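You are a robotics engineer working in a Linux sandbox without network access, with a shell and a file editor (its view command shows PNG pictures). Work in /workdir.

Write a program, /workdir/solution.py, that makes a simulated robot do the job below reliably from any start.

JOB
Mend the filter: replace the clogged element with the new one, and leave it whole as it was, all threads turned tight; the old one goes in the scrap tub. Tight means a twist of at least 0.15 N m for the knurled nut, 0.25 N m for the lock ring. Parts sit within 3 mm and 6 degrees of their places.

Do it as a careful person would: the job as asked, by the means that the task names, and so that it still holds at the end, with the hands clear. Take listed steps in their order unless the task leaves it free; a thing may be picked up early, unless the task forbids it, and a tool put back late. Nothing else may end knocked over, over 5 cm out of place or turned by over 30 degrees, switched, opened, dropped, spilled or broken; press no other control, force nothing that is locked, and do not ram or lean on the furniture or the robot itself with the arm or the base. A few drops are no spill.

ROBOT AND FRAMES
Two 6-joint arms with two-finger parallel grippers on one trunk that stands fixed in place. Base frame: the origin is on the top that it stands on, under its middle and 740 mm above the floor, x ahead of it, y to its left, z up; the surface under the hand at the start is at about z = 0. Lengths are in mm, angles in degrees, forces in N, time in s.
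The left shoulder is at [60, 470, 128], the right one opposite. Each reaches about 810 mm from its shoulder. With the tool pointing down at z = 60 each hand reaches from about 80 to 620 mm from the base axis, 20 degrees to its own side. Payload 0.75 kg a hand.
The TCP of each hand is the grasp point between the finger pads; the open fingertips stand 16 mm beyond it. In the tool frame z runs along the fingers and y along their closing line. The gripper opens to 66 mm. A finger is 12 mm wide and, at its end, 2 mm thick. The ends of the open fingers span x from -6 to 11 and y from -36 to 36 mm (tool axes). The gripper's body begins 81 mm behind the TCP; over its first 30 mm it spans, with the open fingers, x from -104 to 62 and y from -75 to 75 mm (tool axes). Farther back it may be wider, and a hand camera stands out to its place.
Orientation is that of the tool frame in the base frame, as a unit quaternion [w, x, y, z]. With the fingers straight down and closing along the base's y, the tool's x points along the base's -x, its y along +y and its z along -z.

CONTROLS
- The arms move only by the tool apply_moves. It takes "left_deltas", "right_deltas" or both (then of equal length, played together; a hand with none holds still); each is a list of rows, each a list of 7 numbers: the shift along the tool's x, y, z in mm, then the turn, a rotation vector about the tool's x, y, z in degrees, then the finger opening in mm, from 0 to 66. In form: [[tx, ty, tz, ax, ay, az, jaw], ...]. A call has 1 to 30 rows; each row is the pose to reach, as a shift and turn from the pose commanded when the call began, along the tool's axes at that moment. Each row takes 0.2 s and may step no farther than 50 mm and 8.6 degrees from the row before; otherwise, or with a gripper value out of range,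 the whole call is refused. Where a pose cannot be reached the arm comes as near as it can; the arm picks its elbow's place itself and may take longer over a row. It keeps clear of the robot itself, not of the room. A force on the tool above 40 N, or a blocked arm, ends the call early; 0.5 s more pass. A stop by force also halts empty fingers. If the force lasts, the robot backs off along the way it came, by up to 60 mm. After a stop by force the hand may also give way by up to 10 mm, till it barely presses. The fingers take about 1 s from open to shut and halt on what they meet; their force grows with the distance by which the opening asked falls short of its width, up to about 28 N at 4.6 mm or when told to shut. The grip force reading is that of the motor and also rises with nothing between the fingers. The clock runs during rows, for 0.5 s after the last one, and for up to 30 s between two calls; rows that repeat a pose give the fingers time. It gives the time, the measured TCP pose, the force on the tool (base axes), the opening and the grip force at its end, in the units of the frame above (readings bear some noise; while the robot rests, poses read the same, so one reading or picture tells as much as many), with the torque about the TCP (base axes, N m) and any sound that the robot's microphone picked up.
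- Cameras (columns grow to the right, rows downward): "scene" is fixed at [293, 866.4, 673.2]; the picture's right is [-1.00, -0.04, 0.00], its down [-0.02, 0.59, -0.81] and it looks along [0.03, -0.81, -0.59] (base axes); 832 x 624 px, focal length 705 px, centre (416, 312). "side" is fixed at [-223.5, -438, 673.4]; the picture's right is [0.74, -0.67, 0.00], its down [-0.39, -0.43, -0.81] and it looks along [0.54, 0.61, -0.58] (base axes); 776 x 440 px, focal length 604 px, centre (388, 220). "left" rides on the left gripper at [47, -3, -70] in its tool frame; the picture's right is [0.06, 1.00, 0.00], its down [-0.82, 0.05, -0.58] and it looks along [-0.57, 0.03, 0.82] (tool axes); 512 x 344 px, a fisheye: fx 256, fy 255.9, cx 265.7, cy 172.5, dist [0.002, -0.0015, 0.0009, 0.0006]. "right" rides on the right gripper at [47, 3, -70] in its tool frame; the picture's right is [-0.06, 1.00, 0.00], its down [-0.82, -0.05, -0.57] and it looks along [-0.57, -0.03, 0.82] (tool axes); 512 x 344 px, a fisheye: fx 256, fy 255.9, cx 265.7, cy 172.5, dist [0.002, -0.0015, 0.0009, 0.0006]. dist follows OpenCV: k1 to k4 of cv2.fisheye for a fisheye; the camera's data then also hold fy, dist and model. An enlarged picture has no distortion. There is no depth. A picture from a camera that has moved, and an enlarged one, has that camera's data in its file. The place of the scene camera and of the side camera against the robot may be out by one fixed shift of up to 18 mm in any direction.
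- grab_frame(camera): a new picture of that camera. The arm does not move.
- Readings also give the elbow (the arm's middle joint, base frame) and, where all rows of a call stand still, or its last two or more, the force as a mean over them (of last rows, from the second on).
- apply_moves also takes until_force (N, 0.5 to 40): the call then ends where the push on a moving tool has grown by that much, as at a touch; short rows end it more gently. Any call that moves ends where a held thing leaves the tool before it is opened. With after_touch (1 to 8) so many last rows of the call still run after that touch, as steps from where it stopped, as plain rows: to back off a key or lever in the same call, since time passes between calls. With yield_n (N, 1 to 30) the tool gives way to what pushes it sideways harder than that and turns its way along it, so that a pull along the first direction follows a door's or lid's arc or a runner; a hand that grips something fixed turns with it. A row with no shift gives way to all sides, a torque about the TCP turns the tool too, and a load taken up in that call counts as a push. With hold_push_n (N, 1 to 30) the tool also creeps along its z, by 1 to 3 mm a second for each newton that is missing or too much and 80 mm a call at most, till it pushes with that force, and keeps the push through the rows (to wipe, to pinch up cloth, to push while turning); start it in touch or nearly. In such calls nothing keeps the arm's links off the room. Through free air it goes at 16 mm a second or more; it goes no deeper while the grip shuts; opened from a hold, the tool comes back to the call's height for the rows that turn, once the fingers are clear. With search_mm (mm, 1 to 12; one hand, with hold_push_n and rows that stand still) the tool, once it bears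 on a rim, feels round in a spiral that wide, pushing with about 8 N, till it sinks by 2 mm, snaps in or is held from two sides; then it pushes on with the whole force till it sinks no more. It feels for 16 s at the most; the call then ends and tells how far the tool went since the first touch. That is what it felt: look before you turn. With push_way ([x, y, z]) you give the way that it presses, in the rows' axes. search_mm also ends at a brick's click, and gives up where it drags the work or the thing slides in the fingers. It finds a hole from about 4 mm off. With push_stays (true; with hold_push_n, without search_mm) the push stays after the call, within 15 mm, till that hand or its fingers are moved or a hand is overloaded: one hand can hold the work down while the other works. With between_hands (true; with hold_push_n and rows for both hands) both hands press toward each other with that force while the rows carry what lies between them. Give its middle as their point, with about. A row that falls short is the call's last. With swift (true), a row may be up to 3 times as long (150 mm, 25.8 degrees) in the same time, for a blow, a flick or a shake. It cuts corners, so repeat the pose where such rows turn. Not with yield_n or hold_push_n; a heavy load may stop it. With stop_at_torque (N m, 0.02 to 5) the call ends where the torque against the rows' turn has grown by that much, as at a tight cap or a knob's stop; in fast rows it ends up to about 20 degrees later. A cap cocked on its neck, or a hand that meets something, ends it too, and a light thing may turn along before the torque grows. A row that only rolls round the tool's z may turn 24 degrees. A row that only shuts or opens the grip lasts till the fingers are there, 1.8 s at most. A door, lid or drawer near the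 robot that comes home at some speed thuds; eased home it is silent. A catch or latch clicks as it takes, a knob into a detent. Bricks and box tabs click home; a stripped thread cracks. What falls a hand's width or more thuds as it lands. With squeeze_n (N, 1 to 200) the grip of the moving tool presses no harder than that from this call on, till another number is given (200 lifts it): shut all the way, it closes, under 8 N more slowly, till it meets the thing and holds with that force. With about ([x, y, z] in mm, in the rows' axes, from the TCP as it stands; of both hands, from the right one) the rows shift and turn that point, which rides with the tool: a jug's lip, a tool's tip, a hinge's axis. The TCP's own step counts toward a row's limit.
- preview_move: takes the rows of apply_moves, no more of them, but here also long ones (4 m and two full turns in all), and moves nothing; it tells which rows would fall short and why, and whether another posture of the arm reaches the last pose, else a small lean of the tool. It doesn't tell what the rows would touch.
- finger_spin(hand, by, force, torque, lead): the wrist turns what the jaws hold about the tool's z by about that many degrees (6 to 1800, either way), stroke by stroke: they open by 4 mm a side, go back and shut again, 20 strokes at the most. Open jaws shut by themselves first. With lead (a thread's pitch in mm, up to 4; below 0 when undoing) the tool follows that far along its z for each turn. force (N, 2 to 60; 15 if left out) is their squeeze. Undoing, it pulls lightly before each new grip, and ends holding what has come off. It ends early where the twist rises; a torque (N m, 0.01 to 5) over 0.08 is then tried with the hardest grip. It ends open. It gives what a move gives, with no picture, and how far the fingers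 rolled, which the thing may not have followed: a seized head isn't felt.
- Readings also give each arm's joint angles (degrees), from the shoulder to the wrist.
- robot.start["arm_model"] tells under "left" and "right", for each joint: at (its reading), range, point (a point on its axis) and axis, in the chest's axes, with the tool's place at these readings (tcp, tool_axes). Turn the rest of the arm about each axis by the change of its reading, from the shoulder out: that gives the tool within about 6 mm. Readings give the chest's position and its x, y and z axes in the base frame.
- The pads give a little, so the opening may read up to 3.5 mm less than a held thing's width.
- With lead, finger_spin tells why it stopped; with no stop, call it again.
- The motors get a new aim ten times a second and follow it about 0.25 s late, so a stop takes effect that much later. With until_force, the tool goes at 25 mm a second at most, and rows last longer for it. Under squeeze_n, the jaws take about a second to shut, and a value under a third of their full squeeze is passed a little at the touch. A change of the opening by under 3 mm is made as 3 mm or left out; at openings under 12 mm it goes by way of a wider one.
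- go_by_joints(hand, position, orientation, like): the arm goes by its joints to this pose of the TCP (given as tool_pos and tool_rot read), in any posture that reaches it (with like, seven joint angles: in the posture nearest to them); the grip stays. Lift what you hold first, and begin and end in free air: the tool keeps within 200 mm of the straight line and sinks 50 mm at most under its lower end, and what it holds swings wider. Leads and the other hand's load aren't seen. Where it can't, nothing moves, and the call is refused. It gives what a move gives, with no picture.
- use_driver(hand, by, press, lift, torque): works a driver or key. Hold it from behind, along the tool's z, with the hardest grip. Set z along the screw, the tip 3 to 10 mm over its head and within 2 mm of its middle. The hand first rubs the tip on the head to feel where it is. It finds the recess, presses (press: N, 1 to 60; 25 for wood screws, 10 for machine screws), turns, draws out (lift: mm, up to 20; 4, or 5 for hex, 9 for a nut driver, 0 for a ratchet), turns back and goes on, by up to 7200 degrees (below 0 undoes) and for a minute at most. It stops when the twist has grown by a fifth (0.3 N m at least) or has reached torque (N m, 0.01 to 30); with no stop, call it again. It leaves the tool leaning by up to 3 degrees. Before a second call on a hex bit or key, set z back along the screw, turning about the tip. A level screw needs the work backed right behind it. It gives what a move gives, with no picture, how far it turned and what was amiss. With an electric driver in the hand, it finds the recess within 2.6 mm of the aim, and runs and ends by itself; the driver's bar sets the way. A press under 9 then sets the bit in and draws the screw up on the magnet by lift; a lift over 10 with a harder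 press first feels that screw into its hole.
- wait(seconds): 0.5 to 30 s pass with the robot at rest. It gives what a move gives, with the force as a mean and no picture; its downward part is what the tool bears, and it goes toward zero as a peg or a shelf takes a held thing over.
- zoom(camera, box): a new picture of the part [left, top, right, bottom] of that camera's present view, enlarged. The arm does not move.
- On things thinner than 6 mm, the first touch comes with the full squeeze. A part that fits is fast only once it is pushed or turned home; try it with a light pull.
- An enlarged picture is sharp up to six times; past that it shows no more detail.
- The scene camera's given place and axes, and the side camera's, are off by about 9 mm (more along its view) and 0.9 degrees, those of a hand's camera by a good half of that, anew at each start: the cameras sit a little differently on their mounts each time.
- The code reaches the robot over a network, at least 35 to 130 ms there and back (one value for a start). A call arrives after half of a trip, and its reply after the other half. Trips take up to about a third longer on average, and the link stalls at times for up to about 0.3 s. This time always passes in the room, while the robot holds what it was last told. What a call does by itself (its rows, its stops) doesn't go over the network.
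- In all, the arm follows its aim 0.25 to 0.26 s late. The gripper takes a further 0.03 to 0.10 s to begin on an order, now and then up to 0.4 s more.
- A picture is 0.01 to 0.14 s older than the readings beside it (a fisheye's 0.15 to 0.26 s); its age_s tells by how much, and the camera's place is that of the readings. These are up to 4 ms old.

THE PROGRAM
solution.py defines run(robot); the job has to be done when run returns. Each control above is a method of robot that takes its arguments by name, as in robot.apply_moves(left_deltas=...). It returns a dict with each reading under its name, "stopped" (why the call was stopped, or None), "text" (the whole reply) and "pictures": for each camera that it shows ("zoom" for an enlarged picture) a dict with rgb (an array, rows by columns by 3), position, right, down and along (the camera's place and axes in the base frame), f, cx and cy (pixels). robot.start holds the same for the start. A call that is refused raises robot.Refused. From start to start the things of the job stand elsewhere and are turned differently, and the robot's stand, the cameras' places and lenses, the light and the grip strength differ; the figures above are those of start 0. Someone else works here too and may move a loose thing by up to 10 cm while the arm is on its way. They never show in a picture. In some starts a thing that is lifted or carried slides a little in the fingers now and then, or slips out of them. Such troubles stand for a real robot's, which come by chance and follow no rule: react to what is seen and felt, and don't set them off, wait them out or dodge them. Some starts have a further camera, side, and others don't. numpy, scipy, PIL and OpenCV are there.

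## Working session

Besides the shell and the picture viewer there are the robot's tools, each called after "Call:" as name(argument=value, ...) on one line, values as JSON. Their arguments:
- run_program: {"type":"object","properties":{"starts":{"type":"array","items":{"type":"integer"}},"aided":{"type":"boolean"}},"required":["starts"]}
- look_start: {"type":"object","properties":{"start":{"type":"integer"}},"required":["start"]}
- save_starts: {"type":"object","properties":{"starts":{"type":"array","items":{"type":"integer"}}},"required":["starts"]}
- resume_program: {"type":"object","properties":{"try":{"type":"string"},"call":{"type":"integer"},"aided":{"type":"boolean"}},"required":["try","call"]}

Start 0 reads:
time: 0.0
left_tool_pos: [261.2, 125.1, 324.2]
left_tool_rot: [-0.005, 0.002, 1.0, 0.009]
left_ft_force: [-0.5, 0.7, 0.5]
left_moment: [0.01, 0.03, 0.0]
left_finger_gap: 66.0
left_finger_force: 0.0
left_joint angles: [59.7, 13.4, 0.0, 53.4, 0.0, 114.3, 59.4]
left_elbow: [123.9, 359.9, 406.0]
right_tool_pos: [272.1, -95.8, 324.2]
right_tool_rot: [-0.005, -0.004, 1.0, -0.009]
right_ft_force: [-0.1, 1.1, -0.8]
right_moment: [-0.03, 0.04, 0.0]
right_finger_gap: 66.0
right_finger_force: 0.0
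right_joint angles: [60.4, 22.4, 0.0, 39.5, 0.1, 119.2, 60.0]
right_elbow: [143.9, -323.2, 382.9]
chest position: [-0.1, 0.0, 128.1]
chest axes: [[1.0, 0.0, 0.0], [0.0, 1.0, 0.0], [0.0, 0.0, 1.0]]
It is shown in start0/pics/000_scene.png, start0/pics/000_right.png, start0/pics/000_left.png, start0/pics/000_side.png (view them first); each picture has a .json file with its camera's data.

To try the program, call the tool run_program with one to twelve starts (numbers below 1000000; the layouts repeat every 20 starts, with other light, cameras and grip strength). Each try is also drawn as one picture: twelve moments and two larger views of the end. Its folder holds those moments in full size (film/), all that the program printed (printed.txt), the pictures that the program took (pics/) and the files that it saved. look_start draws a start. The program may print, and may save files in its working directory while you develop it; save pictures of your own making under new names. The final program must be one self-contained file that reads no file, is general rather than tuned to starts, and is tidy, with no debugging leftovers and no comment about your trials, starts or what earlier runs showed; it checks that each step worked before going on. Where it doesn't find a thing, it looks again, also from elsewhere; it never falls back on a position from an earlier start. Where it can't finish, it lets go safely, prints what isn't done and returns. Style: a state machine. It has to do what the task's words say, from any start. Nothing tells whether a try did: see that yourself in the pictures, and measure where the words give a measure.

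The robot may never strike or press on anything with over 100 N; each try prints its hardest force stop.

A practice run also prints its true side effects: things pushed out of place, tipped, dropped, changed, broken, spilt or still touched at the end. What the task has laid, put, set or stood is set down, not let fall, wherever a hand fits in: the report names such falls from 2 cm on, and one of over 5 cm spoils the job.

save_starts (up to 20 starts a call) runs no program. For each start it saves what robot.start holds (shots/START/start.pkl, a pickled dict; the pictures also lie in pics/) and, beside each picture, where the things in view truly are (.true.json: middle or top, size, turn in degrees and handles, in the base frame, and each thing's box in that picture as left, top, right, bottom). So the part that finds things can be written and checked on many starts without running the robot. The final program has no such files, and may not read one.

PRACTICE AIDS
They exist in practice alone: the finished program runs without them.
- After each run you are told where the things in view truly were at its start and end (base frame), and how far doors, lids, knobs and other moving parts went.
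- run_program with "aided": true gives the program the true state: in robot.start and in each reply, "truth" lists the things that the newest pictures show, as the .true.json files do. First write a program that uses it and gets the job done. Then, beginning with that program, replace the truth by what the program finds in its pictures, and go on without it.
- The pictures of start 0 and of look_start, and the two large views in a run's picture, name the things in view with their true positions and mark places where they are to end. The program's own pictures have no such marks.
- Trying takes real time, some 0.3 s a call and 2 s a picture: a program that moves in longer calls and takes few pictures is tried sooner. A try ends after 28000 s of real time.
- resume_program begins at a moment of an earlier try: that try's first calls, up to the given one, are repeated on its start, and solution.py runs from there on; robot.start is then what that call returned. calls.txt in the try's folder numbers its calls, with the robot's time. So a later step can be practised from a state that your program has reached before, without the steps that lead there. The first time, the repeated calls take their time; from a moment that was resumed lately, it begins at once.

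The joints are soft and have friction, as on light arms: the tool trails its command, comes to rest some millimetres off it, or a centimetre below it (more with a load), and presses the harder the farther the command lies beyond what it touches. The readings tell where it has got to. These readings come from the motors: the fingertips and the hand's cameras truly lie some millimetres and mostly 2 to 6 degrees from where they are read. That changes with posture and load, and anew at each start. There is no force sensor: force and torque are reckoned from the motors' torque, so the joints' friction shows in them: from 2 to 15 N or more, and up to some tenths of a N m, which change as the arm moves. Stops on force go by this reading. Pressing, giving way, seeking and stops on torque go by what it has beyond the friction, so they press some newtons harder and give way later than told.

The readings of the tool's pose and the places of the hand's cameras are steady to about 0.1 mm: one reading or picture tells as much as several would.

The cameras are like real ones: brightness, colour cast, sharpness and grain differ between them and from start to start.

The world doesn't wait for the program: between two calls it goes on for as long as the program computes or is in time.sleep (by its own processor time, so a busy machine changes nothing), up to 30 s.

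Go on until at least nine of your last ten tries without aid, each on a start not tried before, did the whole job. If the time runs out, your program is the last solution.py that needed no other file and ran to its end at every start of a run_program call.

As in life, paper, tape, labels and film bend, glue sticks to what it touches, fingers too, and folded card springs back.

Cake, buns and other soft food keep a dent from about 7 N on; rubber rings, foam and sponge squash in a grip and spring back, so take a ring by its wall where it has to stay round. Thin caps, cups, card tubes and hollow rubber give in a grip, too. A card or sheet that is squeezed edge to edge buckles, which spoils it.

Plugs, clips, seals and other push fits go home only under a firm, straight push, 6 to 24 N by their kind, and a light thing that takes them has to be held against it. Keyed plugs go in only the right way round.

```bash
cd /workdir; ls -laR . | head -50; cat start0/pics/*.json; nproc; free -g; python3 -V; pip list 2>/dev/null
```

```text
.:
total 16
drwxr-xr-x  4 agent agent 4096 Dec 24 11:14 .
drwxr-xr-x 22 root  root  4096 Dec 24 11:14 ..
drwxr-xr-x  2 agent agent 4096 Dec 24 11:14 pics
drwxr-xr-x  3 agent agent 4096 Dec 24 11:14 start0

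./pics:
total 8
drwxr-xr-x 2 agent agent 4096 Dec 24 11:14 .
drwxr-xr-x 4 agent agent 4096 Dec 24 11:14 ..

./start0:
total 12
drwxr-xr-x 3 agent agent 4096 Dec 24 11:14 .
drwxr-xr-x 4 agent agent 4096 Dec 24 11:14 ..
drwxr-xr-x 2 agent agent 4096 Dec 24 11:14 pics

./start0/pics:
total 1780
drwxr-xr-x 2 agent agent   4096 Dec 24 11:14 .
drwxr-xr-x 3 agent agent   4096 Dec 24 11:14 ..
-rw-r--r-- 1 agent agent    269 Jan  1  1970 000_left.json
-rw-r--r-- 1 agent agent 233575 Jan  1  1970 000_left.png
-rw-r--r-- 1 agent agent    272 Jan  1  1970 000_right.json
-rw-r--r-- 1 agent agent 200976 Jan  1  1970 000_right.png
-rw-r--r-- 1 agent agent    195 Jan  1  1970 000_scene.json
-rw-r--r-- 1 agent agent 823513 Jan  1  1970 000_scene.png
-rw-r--r-- 1 agent agent    195 Jan  1  1970 000_side.json
-rw-r--r-- 1 agent agent 526874 Jan  1  1970 000_side.png
{"position": [214.9, 121.3, 394.8], "right": [-0.0538, 0.9984, 0.0183], "down": [0.8232, 0.034, 0.5667], "along": [0.5652, 0.0455, -0.8238], "f": 256.0, "cx": 265.7, "cy": 172.5, "fy": 255.9, "dist": [0.002, -0.0015, 0.0009, 0.0006], "model": "fisheye", "age_s": 0.256}{"position": [226.7, -92.0, 394.8], "right": [0.0547, 0.9983, -0.0176], "down": [0.8233, -0.0351, 0.5665], "along": [0.5649, -0.0455, -0.8239], "f": 256.0, "cx": 265.7, "cy": 172.5, "fy": 255.9, "dist": [0.002, -0.0015, 0.0009, 0.0006], "model": "fisheye", "age_s": 0.201}{"position": [293.0, 866.4, 673.2], "right": [-0.9991, -0.0419, 0.0], "down": [-0.0247, 0.5874, -0.8089], "along": [0.0339, -0.8082, -0.588], "f": 705.4, "cx": 416.0, "cy": 312.0, "age_s": 0.106}{"position": [-223.5, -438.0, 673.4], "right": [0.7445, -0.6676, 0.0], "down": [-0.388, -0.4328, -0.8137], "along": [0.5432, 0.6058, -0.5813], "f": 604.4, "cx": 388.0, "cy": 220.0, "age_s": 0.11}2
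               total        used        free      shared  buff/cache   available
Mem:               3           0           3           0           0           3
Swap:              0           0           0
Python 3.13.15
```

View /workdir/start0/pics/000_scene.png

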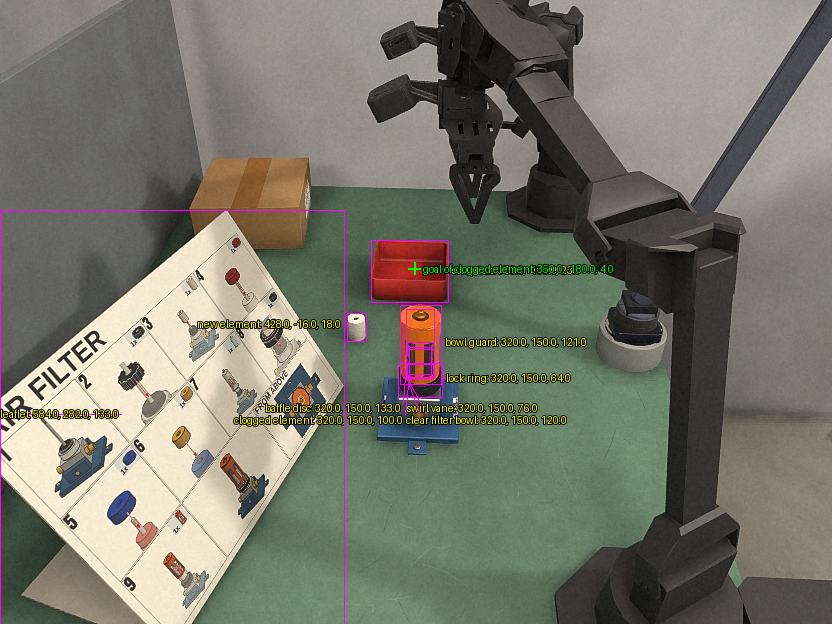

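View /workdir/start0/pics/000_right.png

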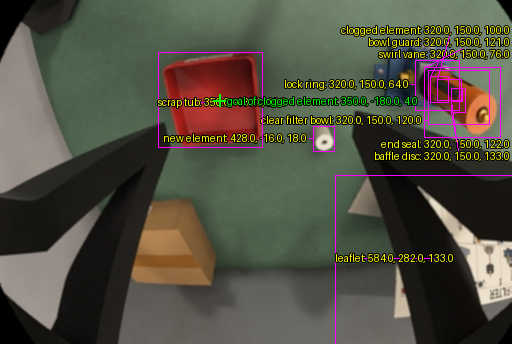

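View /workdir/start0/pics/000_left.png

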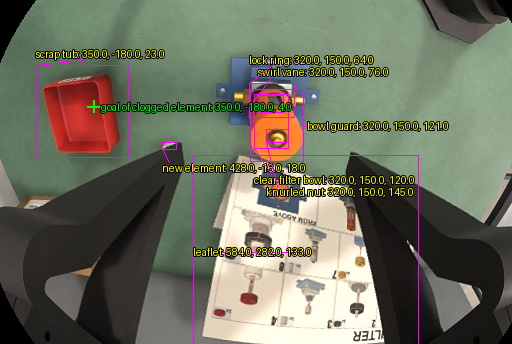

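View /workdir/start0/pics/000_side.png

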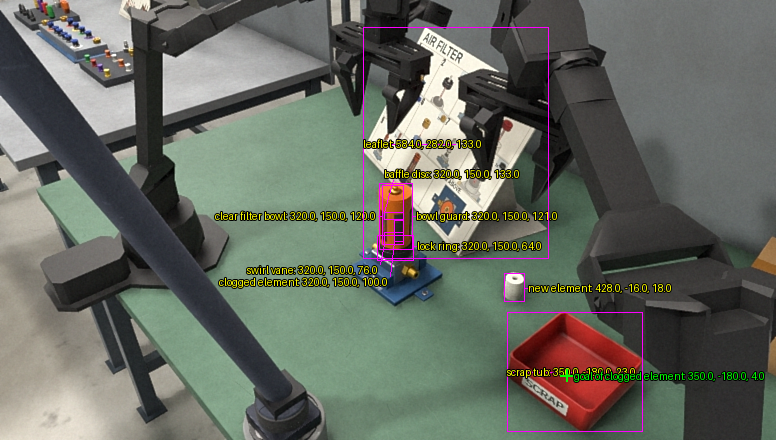

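Call:
save_starts(starts=[0,1,2,3,4,5,6,7,8,9,10,11,12,13,14,15,16,17,18,19])

```text
shots/0: start.pkl, pics/000_scene.true.json, pics/000_right.true.json, pics/000_left.true.json, pics/000_side.true.json
shots/1: start.pkl, pics/000_scene.true.json, pics/000_right.true.json, pics/000_left.true.json, pics/000_side.true.json
shots/2: start.pkl, pics/000_scene.true.json, pics/000_right.true.json, pics/000_left.true.json, pics/000_side.true.json
shots/3: start.pkl, pics/000_scene.true.json, pics/000_right.true.json, pics/000_left.true.json, pics/000_side.true.json
shots/4: start.pkl, pics/000_scene.true.json, pics/000_right.true.json, pics/000_left.true.json, pics/000_side.true.json
shots/5: start.pkl, pics/000_scene.true.json, pics/000_right.true.json, pics/000_left.true.json, pics/000_side.true.json
shots/6: start.pkl, pics/000_scene.true.json, pics/000_right.true.json, pics/000_left.true.json, pics/000_side.true.json
shots/7: start.pkl, pics/000_scene.true.json, pics/000_right.true.json, pics/000_left.true.json, pics/000_side.true.json
shots/8: start.pkl, pics/000_scene.true.json, pics/000_right.true.json, pics/000_left.true.json, pics/000_side.true.json
shots/9: start.pkl, pics/000_scene.true.json, pics/000_right.true.json, pics/000_left.true.json, pics/000_side.true.json
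shots/10: start.pkl, pics/000_scene.true.json, pics/000_right.true.json, pics/000_left.true.json, pics/000_side.true.json
shots/11: start.pkl, pics/000_scene.true.json, pics/000_right.true.json, pics/000_left.true.json, pics/000_side.true.json
shots/12: start.pkl, pics/000_scene.true.json, pics/000_right.true.json, pics/000_left.true.json, pics/000_side.true.json
shots/13: start.pkl, pics/000_scene.true.json, pics/000_right.true.json, pics/000_left.true.json, pics/000_side.true.json
shots/14: start.pkl, pics/000_scene.true.json, pics/000_right.true.json, pics/000_left.true.json, pics/000_side.true.json
shots/15: start.pkl, pics/000_scene.true.json, pics/000_right.true.json, pics/000_left.true.json, pics/000_side.true.json
shots/16: start.pkl, pics/000_scene.true.json, pics/000_right.true.json, pics/000_left.true.json, pics/000_side.true.json
shots/17: start.pkl, pics/000_scene.true.json, pics/000_right.true.json, pics/000_left.true.json, pics/000_side.true.json
shots/18: start.pkl, pics/000_scene.true.json, pics/000_right.true.json, pics/000_left.true.json, pics/000_side.true.json
shots/19: start.pkl, pics/000_scene.true.json, pics/000_right.true.json, pics/000_left.true.json, pics/000_side.true.json
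```

View /workdir/shots/0/pics/000_scene.png

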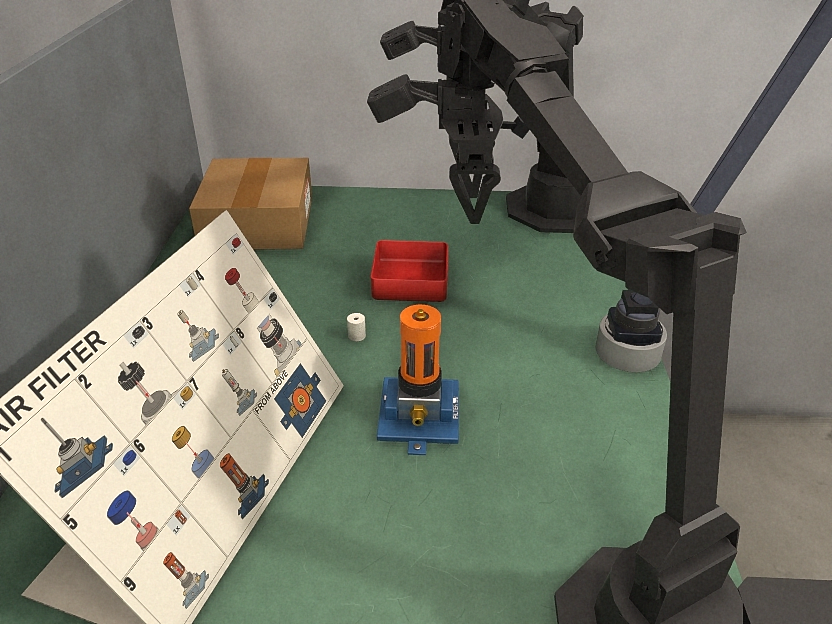

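```bash
cd /workdir; python3 -c "
import json,pickle,glob,os
import numpy as np
from PIL import Image
for s in range(20):
    th={}
    for f in glob.glob(f'shots/{s}/pics/*.true.json'):
        for t in json.load(open(f))['things']:
            if 'centre' in t: th[t['name']]=t
    d=pickle.load(open(f'shots/{s}/start.pkl','rb'))
    print('==',s,list(d['pictures']), d['left_tool_pos'], d['right_tool_pos'], d['chest position'], d['arm_model']['left']['point'][1], d['arm_model']['right']['point'][1], d['pictures']['scene']['position'], d['pictures']['scene']['rgb'].shape, d['pictures']['left']['rgb'].shape, d['pictures']['left']['f'])
    for n,t in sorted(th.items()): print('   ',n,t['centre'],t['size'],t['yaw'],t['foot_top_z'])
"
python3 -c "
from PIL import Image
for k in range(2):
    W=Image.new('RGB',(4*500,3*375))
    for i in range(10):
        im=Image.open(f'/workdir/shots/{k*10+i}/pics/000_scene.png').resize((500,375))
        W.paste(im,((i%4)*500,(i//4)*375))
    W.save(f'/tmp/m{k}.png')
"
```

```text
== 0 ['scene', 'right', 'left', 'side'] [261.2, 125.1, 324.2] [272.1, -95.8, 324.2] [-0.1, 0.0, 128.1] [60.0, 470.0, 0.0] [60.0, -470.0, 0.0] [293.  866.4 673.2] (624, 832, 3) (344, 512, 3) 256.0
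    baffle disc [320.0, 150.0, 133.0] [35.0, 35.0, 12.0] -90.0 [127.0, 139.0]
    bowl guard [320.0, 150.0, 121.0] [52.0, 52.0, 92.0] -90.0 [75.0, 167.0]
    clear filter bowl [320.0, 150.0, 120.0] [50.0, 50.0, 112.0] -90.0 [64.0, 176.0]
    clogged element [320.0, 150.0, 100.0] [28.0, 28.0, 36.0] -90.0 [82.0, 118.0]
    end seal [320.0, 150.0, 122.0] [27.0, 27.0, 9.0] -90.0 [118.0, 127.0]
    knurled nut [320.0, 150.0, 145.0] [25.0, 25.0, 13.0] -90.0 [139.0, 152.0]
    leaflet [584.0, 282.0, 133.0] [420.0, 193.0, 265.0] -106.0 [0.0, 265.0]
    lock ring [320.0, 150.0, 64.0] [59.0, 59.0, 19.0] -90.0 [55.0, 74.0]
    new element [428.0, -16.0, 18.0] [28.0, 28.0, 36.0] 24.0 [0.0, 36.0]
    scrap tub [350.0, -180.0, 23.0] [130.0, 130.0, 45.0] -90.0 [0.0, 45.0]
    swirl vane [320.0, 150.0, 76.0] [35.0, 35.0, 12.0] -90.0 [70.0, 82.0]
== 1 ['scene', 'right', 'left', 'side'] [299.6, 293.1, 325.7] [300.5, -469.6, 324.1] [-0.0, 0.1, 127.9] [60.0, 470.0, 0.0] [60.0, -470.0, 0.0] [-252.2  437.7 1261.5] (624, 832, 3) (344, 512, 3) 256.0
    baffle disc [320.0, 150.0, 133.0] [35.0, 35.0, 12.0] -90.0 [127.0, 139.0]
    bowl guard [320.0, 150.0, 121.0] [52.0, 52.0, 92.0] -90.0 [75.0, 167.0]
    clear filter bowl [320.0, 150.0, 120.0] [50.0, 50.0, 112.0] -90.0 [64.0, 176.0]
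    clogged element [320.0, 150.0, 100.0] [28.0, 28.0, 36.0] -90.0 [82.0, 118.0]
    end seal [320.0, 150.0, 122.0] [27.0, 27.0, 9.0] -90.0 [118.0, 127.0]
    knurled nut [320.0, 150.0, 145.0] [25.0, 25.0, 13.0] -90.0 [139.0, 152.0]
    leaflet [648.0, 140.0, 133.0] [420.0, 193.0, 265.0] -90.0 [0.0, 265.0]
    lock ring [320.0, 150.0, 64.0] [59.0, 59.0, 19.0] -90.0 [55.0, 74.0]
    new element [502.0, 22.0, 18.0] [28.0, 28.0, 36.0] -47.0 [0.0, 36.0]
    swirl vane [320.0, 150.0, 76.0] [35.0, 35.0, 12.0] -90.0 [70.0, 82.0]
== 2 ['scene', 'right', 'left', 'side'] [271.5, 102.2, 324.1] [255.3, -134.5, 324.6] [-0.1, -0.1, 127.9] [60.0, 470.0, 0.0] [60.0, -470.0, 0.0] [440.  830.  898.5] (624, 832, 3) (344, 512, 3) 256.0
    baffle disc [320.0, 50.0, 133.0] [35.0, 35.0, 12.0] -90.0 [127.0, 139.0]
    bowl guard [320.0, 50.0, 121.0] [52.0, 52.0, 92.0] -90.0 [75.0, 167.0]
    clear filter bowl [320.0, 50.0, 120.0] [50.0, 50.0, 112.0] -90.0 [64.0, 176.0]
    clogged element [320.0, 50.0, 100.0] [28.0, 28.0, 36.0] -90.0 [82.0, 118.0]
    knurled nut [320.0, 50.0, 145.0] [25.0, 25.0, 13.0] -90.0 [139.0, 152.0]
    leaflet [534.0, -73.0, 133.0] [420.0, 193.0, 265.0] -91.0 [0.0, 265.0]
    lock ring [320.0, 50.0, 64.0] [59.0, 59.0, 19.0] -90.0 [55.0, 74.0]
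    new element [342.0, -95.0, 18.0] [28.0, 28.0, 36.0] -78.0 [0.0, 36.0]
    scrap tub [212.0, -105.0, 23.0] [130.0, 130.0, 45.0] 136.0 [0.0, 45.0]
    swirl vane [320.0, 50.0, 76.0] [35.0, 35.0, 12.0] -90.0 [70.0, 82.0]
== 3 ['scene', 'right', 'left', 'side'] [256.7, 134.9, 324.2] [300.4, -470.3, 324.0] [-0.0, -0.0, 128.1] [60.0, 470.0, 0.0] [60.0, -470.0, 0.0] [-215.   318.4  765.9] (624, 832, 3) (344, 512, 3) 256.0
    air hose parcel [620.0, -430.0, 45.0] [220.0, 200.0, 90.0] -85.0 [0.0, 90.0]
    baffle disc [270.0, 100.0, 133.0] [35.0, 35.0, 12.0] -90.0 [127.0, 139.0]
    bowl guard [270.0, 100.0, 121.0] [52.0, 52.0, 92.0] -90.0 [75.0, 167.0]
    clear filter bowl [270.0, 100.0, 120.0] [50.0, 50.0, 112.0] -90.0 [64.0, 176.0]
    clogged element [270.0, 100.0, 100.0] [28.0, 28.0, 36.0] -90.0 [82.0, 118.0]
    knurled nut [270.0, 100.0, 145.0] [25.0, 25.0, 13.0] -90.0 [139.0, 152.0]
    leaflet [561.0, 122.0, 133.0] [420.0, 193.0, 265.0] -70.0 [0.0, 265.0]
    lock ring [270.0, 100.0, 64.0] [59.0, 59.0, 19.0] -90.0 [55.0, 74.0]
    new element [158.0, 20.0, 18.0] [28.0, 28.0, 36.0] 154.0 [0.0, 36.0]
    scrap tub [290.0, -96.0, 23.0] [130.0, 130.0, 45.0] -95.0 [0.0, 45.0]
    swirl vane [270.0, 100.0, 76.0] [35.0, 35.0, 12.0] -90.0 [70.0, 82.0]
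== 4 ['scene', 'right', 'left', 'side'] [300.4, 468.8, 324.1] [292.3, -199.5, 324.9] [-0.0, 0.0, 127.9] [60.0, 470.0, 0.0] [60.0, -470.0, 0.0] [-67.6 557.8 858.6] (624, 832, 3) (344, 512, 3) 256.0
    baffle disc [320.0, 50.0, 133.0] [35.0, 35.0, 12.0] -90.0 [127.0, 139.0]
    bowl guard [320.0, 50.0, 121.0] [52.0, 52.0, 92.0] -90.0 [75.0, 167.0]
    clear filter bowl [320.0, 50.0, 120.0] [50.0, 50.0, 112.0] -90.0 [64.0, 176.0]
    clogged element [320.0, 50.0, 100.0] [28.0, 28.0, 36.0] -90.0 [82.0, 118.0]
    end seal [320.0, 50.0, 122.0] [27.0, 27.0, 9.0] -90.0 [118.0, 127.0]
    lock ring [320.0, 50.0, 64.0] [59.0, 59.0, 19.0] -90.0 [55.0, 74.0]
    new element [292.0, -149.0, 18.0] [28.0, 28.0, 36.0] -142.0 [0.0, 36.0]
    scrap tub [350.0, -280.0, 23.0] [130.0, 130.0, 45.0] -90.0 [0.0, 45.0]
    swirl vane [320.0, 50.0, 76.0] [35.0, 35.0, 12.0] -90.0 [70.0, 82.0]
== 5 ['scene', 'right', 'left', 'side'] [270.8, 229.3, 353.3] [300.5, -470.5, 324.3] [-0.0, -0.0, 128.2] [60.0, 470.0, 0.0] [60.0, -470.0, 0.0] [-276.1 -486.2  922. ] (624, 832, 3) (344, 512, 3) 256.0
    air hose parcel [620.0, -380.0, 45.0] [220.0, 200.0, 90.0] -85.0 [0.0, 90.0]
    baffle disc [270.0, 150.0, 133.0] [35.0, 35.0, 12.0] -90.0 [127.0, 139.0]
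    bowl guard [270.0, 150.0, 121.0] [52.0, 52.0, 92.0] -90.0 [75.0, 167.0]
    clear filter bowl [270.0, 150.0, 120.0] [50.0, 50.0, 112.0] -90.0 [64.0, 176.0]
    clogged element [270.0, 150.0, 100.0] [28.0, 28.0, 36.0] -90.0 [82.0, 118.0]
    end seal [270.0, 150.0, 122.0] [27.0, 27.0, 9.0] -90.0 [118.0, 127.0]
    knurled nut [270.0, 150.0, 145.0] [25.0, 25.0, 13.0] -90.0 [139.0, 152.0]
    leaflet [549.0, 222.0, 133.0] [420.0, 193.0, 265.0] -107.0 [0.0, 265.0]
    lock ring [270.0, 150.0, 64.0] [59.0, 59.0, 19.0] -90.0 [55.0, 74.0]
    new element [329.0, -39.0, 18.0] [28.0, 28.0, 36.0] -111.0 [0.0, 36.0]
    scrap tub [214.0, -9.0, 23.0] [130.0, 130.0, 45.0] -86.0 [0.0, 45.0]
    swirl vane [270.0, 150.0, 76.0] [35.0, 35.0, 12.0] -90.0 [70.0, 82.0]
== 6 ['scene', 'right', 'left', 'side'] [264.5, 118.3, 324.4] [276.9, -81.4, 323.6] [-0.1, 0.0, 128.0] [60.0, 470.0, 0.0] [60.0, -470.0, 0.0] [224.6 655.9 627.9] (624, 832, 3) (344, 512, 3) 256.0
    baffle disc [320.0, 150.0, 133.0] [35.0, 35.0, 12.0] -90.0 [127.0, 139.0]
    bowl guard [320.0, 150.0, 121.0] [52.0, 52.0, 92.0] -90.0 [75.0, 167.0]
    clear filter bowl [320.0, 150.0, 120.0] [50.0, 50.0, 112.0] -90.0 [64.0, 176.0]
    clogged element [320.0, 150.0, 100.0] [28.0, 28.0, 36.0] -90.0 [82.0, 118.0]
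    end seal [320.0, 150.0, 122.0] [27.0, 27.0, 9.0] -90.0 [118.0, 127.0]
    knurled nut [320.0, 150.0, 145.0] [25.0, 25.0, 13.0] -90.0 [139.0, 152.0]
    leaflet [585.0, 54.0, 133.0] [420.0, 193.0, 265.0] -79.0 [0.0, 265.0]
    lock ring [320.0, 150.0, 64.0] [59.0, 59.0, 19.0] -90.0 [55.0, 74.0]
    new element [247.0, -110.0, 18.0] [28.0, 28.0, 36.0] 129.0 [0.0, 36.0]
    scrap tub [350.0, -180.0, 23.0] [130.0, 130.0, 45.0] -90.0 [0.0, 45.0]
    swirl vane [320.0, 150.0, 76.0] [35.0, 35.0, 12.0] -90.0 [70.0, 82.0]
== 7 ['scene', 'right', 'left', 'side'] [282.7, 214.6, 324.9] [300.4, -470.2, 324.5] [0.1, 0.0, 128.1] [60.0, 470.0, 0.0] [60.0, -470.0, 0.0] [-408.7  595.8 1116.1] (624, 832, 3) (344, 512, 3) 256.0
    air hose parcel [620.0, -380.0, 45.0] [220.0, 200.0, 90.0] -85.0 [0.0, 90.0]
    bowl guard [270.0, 150.0, 121.0] [52.0, 52.0, 92.0] -90.0 [75.0, 167.0]
    clear filter bowl [270.0, 150.0, 120.0] [50.0, 50.0, 112.0] -90.0 [64.0, 176.0]
    clogged element [270.0, 150.0, 100.0] [28.0, 28.0, 36.0] -90.0 [82.0, 118.0]
    knurled nut [270.0, 150.0, 145.0] [25.0, 25.0, 13.0] -90.0 [139.0, 152.0]
    leaflet [615.0, 255.0, 133.0] [420.0, 193.0, 265.0] -81.0 [0.0, 265.0]
    lock ring [270.0, 150.0, 64.0] [59.0, 59.0, 19.0] -90.0 [55.0, 74.0]
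    new element [136.0, 17.0, 18.0] [28.0, 28.0, 36.0] 59.0 [0.0, 36.0]
    scrap tub [352.0, 4.0, 23.0] [130.0, 130.0, 45.0] -166.0 [0.0, 45.0]
    swirl vane [270.0, 150.0, 76.0] [35.0, 35.0, 12.0] -90.0 [70.0, 82.0]
== 8 ['scene', 'right', 'left', 'side'] [282.2, 70.0, 322.7] [305.5, -178.8, 324.4] [0.1, -0.2, 128.2] [60.0, 470.0, 0.0] [60.0, -470.0, 0.0] [  -8.3 -602.  1178.5] (624, 832, 3) (344, 512, 3) 256.0
    bowl guard [320.0, 50.0, 121.0] [52.0, 52.0, 92.0] -90.0 [75.0, 167.0]
    clear filter bowl [320.0, 50.0, 120.0] [50.0, 50.0, 112.0] -90.0 [64.0, 176.0]
    clogged element [320.0, 50.0, 100.0] [28.0, 28.0, 36.0] -90.0 [82.0, 118.0]
    knurled nut [320.0, 50.0, 145.0] [25.0, 25.0, 13.0] -90.0 [139.0, 152.0]
    leaflet [634.0, 45.0, 133.0] [420.0, 193.0, 265.0] -94.0 [0.0, 265.0]
    lock ring [320.0, 50.0, 64.0] [59.0, 59.0, 19.0] -90.0 [55.0, 74.0]
    new element [267.0, -33.0, 18.0] [28.0, 28.0, 36.0] 105.0 [0.0, 36.0]
    scrap tub [388.0, -167.0, 23.0] [130.0, 130.0, 45.0] -151.0 [0.0, 45.0]
    swirl vane [320.0, 50.0, 76.0] [35.0, 35.0, 12.0] -90.0 [70.0, 82.0]
== 9 ['scene', 'right', 'left', 'side'] [257.1, 133.6, 324.6] [276.2, -81.8, 323.5] [0.0, 0.1, 127.9] [60.0, 470.0, 0.0] [60.0, -470.0, 0.0] [-258.1  406.3  626.8] (624, 832, 3) (344, 512, 3) 256.0
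    baffle disc [270.0, 150.0, 133.0] [35.0, 35.0, 12.0] -90.0 [127.0, 139.0]
    bowl guard [270.0, 150.0, 121.0] [52.0, 52.0, 92.0] -90.0 [75.0, 167.0]
    clear filter bowl [270.0, 150.0, 120.0] [50.0, 50.0, 112.0] -90.0 [64.0, 176.0]
    clogged element [270.0, 150.0, 100.0] [28.0, 28.0, 36.0] -90.0 [82.0, 118.0]
    end seal [270.0, 150.0, 122.0] [27.0, 27.0, 9.0] -90.0 [118.0, 127.0]
    knurled nut [270.0, 150.0, 145.0] [25.0, 25.0, 13.0] -90.0 [139.0, 152.0]
    leaflet [574.0, 88.0, 133.0] [420.0, 193.0, 265.0] -80.0 [0.0, 265.0]
    lock ring [270.0, 150.0, 64.0] [59.0, 59.0, 19.0] -90.0 [55.0, 74.0]
    new element [263.0, 0.0, 18.0] [28.0, 28.0, 36.0] 100.0 [0.0, 36.0]
    scrap tub [300.0, -180.0, 23.0] [130.0, 130.0, 45.0] -90.0 [0.0, 45.0]
    swirl vane [270.0, 150.0, 76.0] [35.0, 35.0, 12.0] -90.0 [70.0, 82.0]
== 10 ['scene', 'right', 'left', 'side'] [252.3, 142.8, 346.2] [278.0, -78.4, 323.8] [-0.0, 0.1, 128.1] [60.0, 470.0, 0.0] [60.0, -470.0, 0.0] [386.1 667.2 708.8] (624, 832, 3) (344, 512, 3) 256.0
    baffle disc [320.0, 150.0, 133.0] [35.0, 35.0, 12.0] -90.0 [127.0, 139.0]
    bowl guard [320.0, 150.0, 121.0] [52.0, 52.0, 92.0] -90.0 [75.0, 167.0]
    clear filter bowl [320.0, 150.0, 120.0] [50.0, 50.0, 112.0] -90.0 [64.0, 176.0]
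    clogged element [320.0, 150.0, 100.0] [28.0, 28.0, 36.0] -90.0 [82.0, 118.0]
    knurled nut [320.0, 150.0, 145.0] [25.0, 25.0, 13.0] -90.0 [139.0, 152.0]
    leaflet [579.0, 191.0, 133.0] [420.0, 193.0, 265.0] -76.0 [0.0, 265.0]
    lock ring [320.0, 150.0, 64.0] [59.0, 59.0, 19.0] -90.0 [55.0, 74.0]
    new element [282.0, -29.0, 18.0] [28.0, 28.0, 36.0] -33.0 [0.0, 36.0]
    scrap tub [350.0, -180.0, 23.0] [130.0, 130.0, 45.0] -90.0 [0.0, 45.0]
    swirl vane [320.0, 150.0, 76.0] [35.0, 35.0, 12.0] -90.0 [70.0, 82.0]
== 11 ['scene', 'right', 'left', 'side'] [256.1, 135.4, 324.3] [273.9, -91.4, 323.5] [0.0, -0.0, 127.9] [60.0, 470.0, 0.0] [60.0, -470.0, 0.0] [397.6 760.  717.3] (624, 832, 3) (344, 512, 3) 256.0
    baffle disc [320.0, 150.0, 133.0] [35.0, 35.0, 12.0] -90.0 [127.0, 139.0]
    bowl guard [320.0, 150.0, 121.0] [52.0, 52.0, 92.0] -90.0 [75.0, 167.0]
    clear filter bowl [320.0, 150.0, 120.0] [50.0, 50.0, 112.0] -90.0 [64.0, 176.0]
    clogged element [320.0, 150.0, 100.0] [28.0, 28.0, 36.0] -90.0 [82.0, 118.0]
    knurled nut [320.0, 150.0, 145.0] [25.0, 25.0, 13.0] -90.0 [139.0, 152.0]
    leaflet [546.0, 264.0, 133.0] [420.0, 193.0, 265.0] -85.0 [0.0, 265.0]
    lock ring [320.0, 150.0, 64.0] [59.0, 59.0, 19.0] -90.0 [55.0, 74.0]
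    new element [265.0, 27.0, 18.0] [28.0, 28.0, 36.0] 149.0 [0.0, 36.0]
    scrap tub [350.0, -180.0, 23.0] [130.0, 130.0, 45.0] -90.0 [0.0, 45.0]
    swirl vane [320.0, 150.0, 76.0] [35.0, 35.0, 12.0] -90.0 [70.0, 82.0]
== 12 ['scene', 'right', 'left', 'side'] [296.6, 193.8, 324.9] [277.3, -79.5, 323.9] [-0.0, 0.1, 128.2] [60.0, 470.0, 0.0] [60.0, -470.0, 0.0] [  33.7 -407.6  800.5] (624, 832, 3) (344, 512, 3) 256.0
    bowl guard [270.0, 100.0, 121.0] [52.0, 52.0, 92.0] -90.0 [75.0, 167.0]
    clear filter bowl [270.0, 100.0, 120.0] [50.0, 50.0, 112.0] -90.0 [64.0, 176.0]
    clogged element [270.0, 100.0, 100.0] [28.0, 28.0, 36.0] -90.0 [82.0, 118.0]
    knurled nut [270.0, 100.0, 145.0] [25.0, 25.0, 13.0] -90.0 [139.0, 152.0]
    leaflet [566.0, 185.0, 133.0] [420.0, 193.0, 265.0] -75.0 [0.0, 265.0]
    lock ring [270.0, 100.0, 64.0] [59.0, 59.0, 19.0] -90.0 [55.0, 74.0]
    new element [370.0, 173.0, 18.0] [28.0, 28.0, 36.0] 83.0 [0.0, 36.0]
    scrap tub [201.0, -57.0, 23.0] [130.0, 130.0, 45.0] 154.0 [0.0, 45.0]
    swirl vane [270.0, 100.0, 76.0] [35.0, 35.0, 12.0] -90.0 [70.0, 82.0]
== 13 ['scene', 'right', 'left', 'side'] [300.4, 188.1, 324.3] [300.3, -469.8, 324.3] [0.2, 0.0, 127.8] [60.0, 470.0, 0.0] [60.0, -470.0, 0.0] [ 966.4 -239.9  798.5] (624, 832, 3) (344, 512, 3) 256.0
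    air hose parcel [620.0, -380.0, 45.0] [220.0, 200.0, 90.0] -85.0 [0.0, 90.0]
    baffle disc [270.0, 150.0, 133.0] [35.0, 35.0, 12.0] -90.0 [127.0, 139.0]
    bowl guard [270.0, 150.0, 121.0] [52.0, 52.0, 92.0] -90.0 [75.0, 167.0]
    clear filter bowl [270.0, 150.0, 120.0] [50.0, 50.0, 112.0] -90.0 [64.0, 176.0]
    clogged element [270.0, 150.0, 100.0] [28.0, 28.0, 36.0] -90.0 [82.0, 118.0]
    knurled nut [270.0, 150.0, 145.0] [25.0, 25.0, 13.0] -90.0 [139.0, 152.0]
    leaflet [550.0, 267.0, 133.0] [420.0, 193.0, 265.0] -88.0 [0.0, 265.0]
    lock ring [270.0, 150.0, 64.0] [59.0, 59.0, 19.0] -90.0 [55.0, 74.0]
    new element [135.0, 49.0, 18.0] [28.0, 28.0, 36.0] 116.0 [0.0, 36.0]
    scrap tub [300.0, -180.0, 23.0] [130.0, 130.0, 45.0] -90.0 [0.0, 45.0]
    swirl vane [270.0, 150.0, 76.0] [35.0, 35.0, 12.0] -90.0 [70.0, 82.0]
== 14 ['scene', 'right', 'left', 'side'] [257.2, 133.2, 324.3] [276.8, -81.2, 323.7] [-0.1, 0.1, 127.9] [60.0, 470.0, 0.0] [60.0, -470.0, 0.0] [300.4 648.3 757.9] (624, 832, 3) (344, 512, 3) 256.0
    baffle disc [270.0, 100.0, 133.0] [35.0, 35.0, 12.0] -90.0 [127.0, 139.0]
    bowl guard [270.0, 100.0, 121.0] [52.0, 52.0, 92.0] -90.0 [75.0, 167.0]
    clear filter bowl [270.0, 100.0, 120.0] [50.0, 50.0, 112.0] -90.0 [64.0, 176.0]
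    clogged element [270.0, 100.0, 100.0] [28.0, 28.0, 36.0] -90.0 [82.0, 118.0]
    knurled nut [270.0, 100.0, 145.0] [25.0, 25.0, 13.0] -90.0 [139.0, 152.0]
    leaflet [597.0, 28.0, 133.0] [420.0, 193.0, 265.0] -110.0 [0.0, 265.0]
    lock ring [270.0, 100.0, 64.0] [59.0, 59.0, 19.0] -90.0 [55.0, 74.0]
    new element [329.0, -30.0, 18.0] [28.0, 28.0, 36.0] 122.0 [0.0, 36.0]
    scrap tub [183.0, -118.0, 23.0] [130.0, 130.0, 45.0] 142.0 [0.0, 45.0]
    swirl vane [270.0, 100.0, 76.0] [35.0, 35.0, 12.0] -90.0 [70.0, 82.0]
== 15 ['scene', 'right', 'left', 'side'] [299.6, 189.5, 324.5] [300.3, -469.1, 324.0] [-0.0, -0.1, 128.1] [60.0, 470.0, 0.0] [60.0, -470.0, 0.0] [ 829.6 -195.1  931.1] (624, 832, 3) (344, 512, 3) 256.0
    bowl guard [320.0, 150.0, 121.0] [52.0, 52.0, 92.0] -90.0 [75.0, 167.0]
    clear filter bowl [320.0, 150.0, 120.0] [50.0, 50.0, 112.0] -90.0 [64.0, 176.0]
    clogged element [320.0, 150.0, 100.0] [28.0, 28.0, 36.0] -90.0 [82.0, 118.0]
    knurled nut [320.0, 150.0, 145.0] [25.0, 25.0, 13.0] -90.0 [139.0, 152.0]
    leaflet [625.0, 76.0, 133.0] [420.0, 193.0, 265.0] -91.0 [0.0, 265.0]
    lock ring [320.0, 150.0, 64.0] [59.0, 59.0, 19.0] -90.0 [55.0, 74.0]
    new element [486.0, 180.0, 18.0] [28.0, 28.0, 36.0] -153.0 [0.0, 36.0]
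    scrap tub [350.0, -180.0, 23.0] [130.0, 130.0, 45.0] -90.0 [0.0, 45.0]
    swirl vane [320.0, 150.0, 76.0] [35.0, 35.0, 12.0] -90.0 [70.0, 82.0]
== 16 ['scene', 'right', 'left', 'side'] [307.9, 176.0, 324.5] [300.1, -470.2, 324.1] [0.1, -0.2, 128.1] [60.0, 470.0, 0.0] [60.0, -470.0, 0.0] [ 829.3  745.6 1132.7] (624, 832, 3) (344, 512, 3) 256.0
    baffle disc [320.0, 150.0, 133.0] [35.0, 35.0, 12.0] -90.0 [127.0, 139.0]
    bowl guard [320.0, 150.0, 121.0] [52.0, 52.0, 92.0] -90.0 [75.0, 167.0]
    clear filter bowl [320.0, 150.0, 120.0] [50.0, 50.0, 112.0] -90.0 [64.0, 176.0]
    clogged element [320.0, 150.0, 100.0] [28.0, 28.0, 36.0] -90.0 [82.0, 118.0]
    end seal [320.0, 150.0, 122.0] [27.0, 27.0, 9.0] -90.0 [118.0, 127.0]
    knurled nut [320.0, 150.0, 145.0] [25.0, 25.0, 13.0] -90.0 [139.0, 152.0]
    leaflet [609.0, 274.0, 133.0] [420.0, 193.0, 265.0] -88.0 [0.0, 265.0]
    lock ring [320.0, 150.0, 64.0] [59.0, 59.0, 19.0] -90.0 [55.0, 74.0]
    new element [240.0, 38.0, 18.0] [28.0, 28.0, 36.0] -169.0 [0.0, 36.0]
    scrap tub [329.0, -103.0, 23.0] [130.0, 130.0, 45.0] -135.0 [0.0, 45.0]
    swirl vane [320.0, 150.0, 76.0] [35.0, 35.0, 12.0] -90.0 [70.0, 82.0]
== 17 ['scene', 'right', 'left', 'side'] [262.4, 123.5, 324.2] [268.6, -105.3, 324.0] [0.3, 0.1, 128.0] [60.0, 470.0, 0.0] [60.0, -470.0, 0.0] [260.  692.4 806.2] (624, 832, 3) (344, 512, 3) 256.0
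    baffle disc [320.0, 150.0, 133.0] [35.0, 35.0, 12.0] -90.0 [127.0, 139.0]
    bowl guard [320.0, 150.0, 121.0] [52.0, 52.0, 92.0] -90.0 [75.0, 167.0]
    clear filter bowl [320.0, 150.0, 120.0] [50.0, 50.0, 112.0] -90.0 [64.0, 176.0]
    clogged element [320.0, 150.0, 100.0] [28.0, 28.0, 36.0] -90.0 [82.0, 118.0]
    end seal [320.0, 150.0, 122.0] [27.0, 27.0, 9.0] -90.0 [118.0, 127.0]
    knurled nut [320.0, 150.0, 145.0] [25.0, 25.0, 13.0] -90.0 [139.0, 152.0]
    lock ring [320.0, 150.0, 64.0] [59.0, 59.0, 19.0] -90.0 [55.0, 74.0]
    new element [431.0, 98.0, 18.0] [28.0, 28.0, 36.0] 100.0 [0.0, 36.0]
    scrap tub [350.0, -180.0, 23.0] [130.0, 130.0, 45.0] -90.0 [0.0, 45.0]
    swirl vane [320.0, 150.0, 76.0] [35.0, 35.0, 12.0] -90.0 [70.0, 82.0]
== 18 ['scene', 'right', 'left', 'side'] [294.9, 197.3, 324.8] [277.8, -79.8, 326.3] [0.1, 0.2, 128.1] [60.0, 470.0, 0.0] [60.0, -470.0, 0.0] [-104.9 -562.2 1133.9] (624, 832, 3) (344, 512, 3) 256.0
    baffle disc [270.0, 100.0, 133.0] [35.0, 35.0, 12.0] -90.0 [127.0, 139.0]
    bowl guard [270.0, 100.0, 121.0] [52.0, 52.0, 92.0] -90.0 [75.0, 167.0]
    clear filter bowl [270.0, 100.0, 120.0] [50.0, 50.0, 112.0] -90.0 [64.0, 176.0]
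    clogged element [270.0, 100.0, 100.0] [28.0, 28.0, 36.0] -90.0 [82.0, 118.0]
    knurled nut [270.0, 100.0, 145.0] [25.0, 25.0, 13.0] -90.0 [139.0, 152.0]
    leaflet [613.0, 43.0, 133.0] [420.0, 193.0, 265.0] -86.0 [0.0, 265.0]
    lock ring [270.0, 100.0, 64.0] [59.0, 59.0, 19.0] -90.0 [55.0, 74.0]
    new element [130.0, 49.0, 18.0] [28.0, 28.0, 36.0] -108.0 [0.0, 36.0]
    scrap tub [317.0, -119.0, 23.0] [130.0, 130.0, 45.0] 74.0 [0.0, 45.0]
    swirl vane [270.0, 100.0, 76.0] [35.0, 35.0, 12.0] -90.0 [70.0, 82.0]
== 19 ['scene', 'right', 'left', 'side'] [307.3, 175.7, 324.0] [276.9, -81.3, 324.0] [-0.1, -0.0, 127.8] [60.0, 470.0, 0.0] [60.0, -470.0, 0.0] [-272.5 -349.   717.2] (624, 832, 3) (344, 512, 3) 256.0
    baffle disc [320.0, 50.0, 133.0] [35.0, 35.0, 12.0] -90.0 [127.0, 139.0]
    bowl guard [320.0, 50.0, 121.0] [52.0, 52.0, 92.0] -90.0 [75.0, 167.0]
    clear filter bowl [320.0, 50.0, 120.0] [50.0, 50.0, 112.0] -90.0 [64.0, 176.0]
    clogged element [320.0, 50.0, 100.0] [28.0, 28.0, 36.0] -90.0 [82.0, 118.0]
    end seal [320.0, 50.0, 122.0] [27.0, 27.0, 9.0] -90.0 [118.0, 127.0]
    knurled nut [320.0, 50.0, 145.0] [25.0, 25.0, 13.0] -90.0 [139.0, 152.0]
    leaflet [624.0, 33.0, 133.0] [420.0, 193.0, 265.0] -98.0 [0.0, 265.0]
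    lock ring [320.0, 50.0, 64.0] [59.0, 59.0, 19.0] -90.0 [55.0, 74.0]
    new element [424.0, -18.0, 18.0] [28.0, 28.0, 36.0] -178.0 [0.0, 36.0]
    scrap tub [216.0, -83.0, 23.0] [130.0, 130.0, 45.0] -179.0 [0.0, 45.0]
    swirl vane [320.0, 50.0, 76.0] [35.0, 35.0, 12.0] -90.0 [70.0, 82.0]
```

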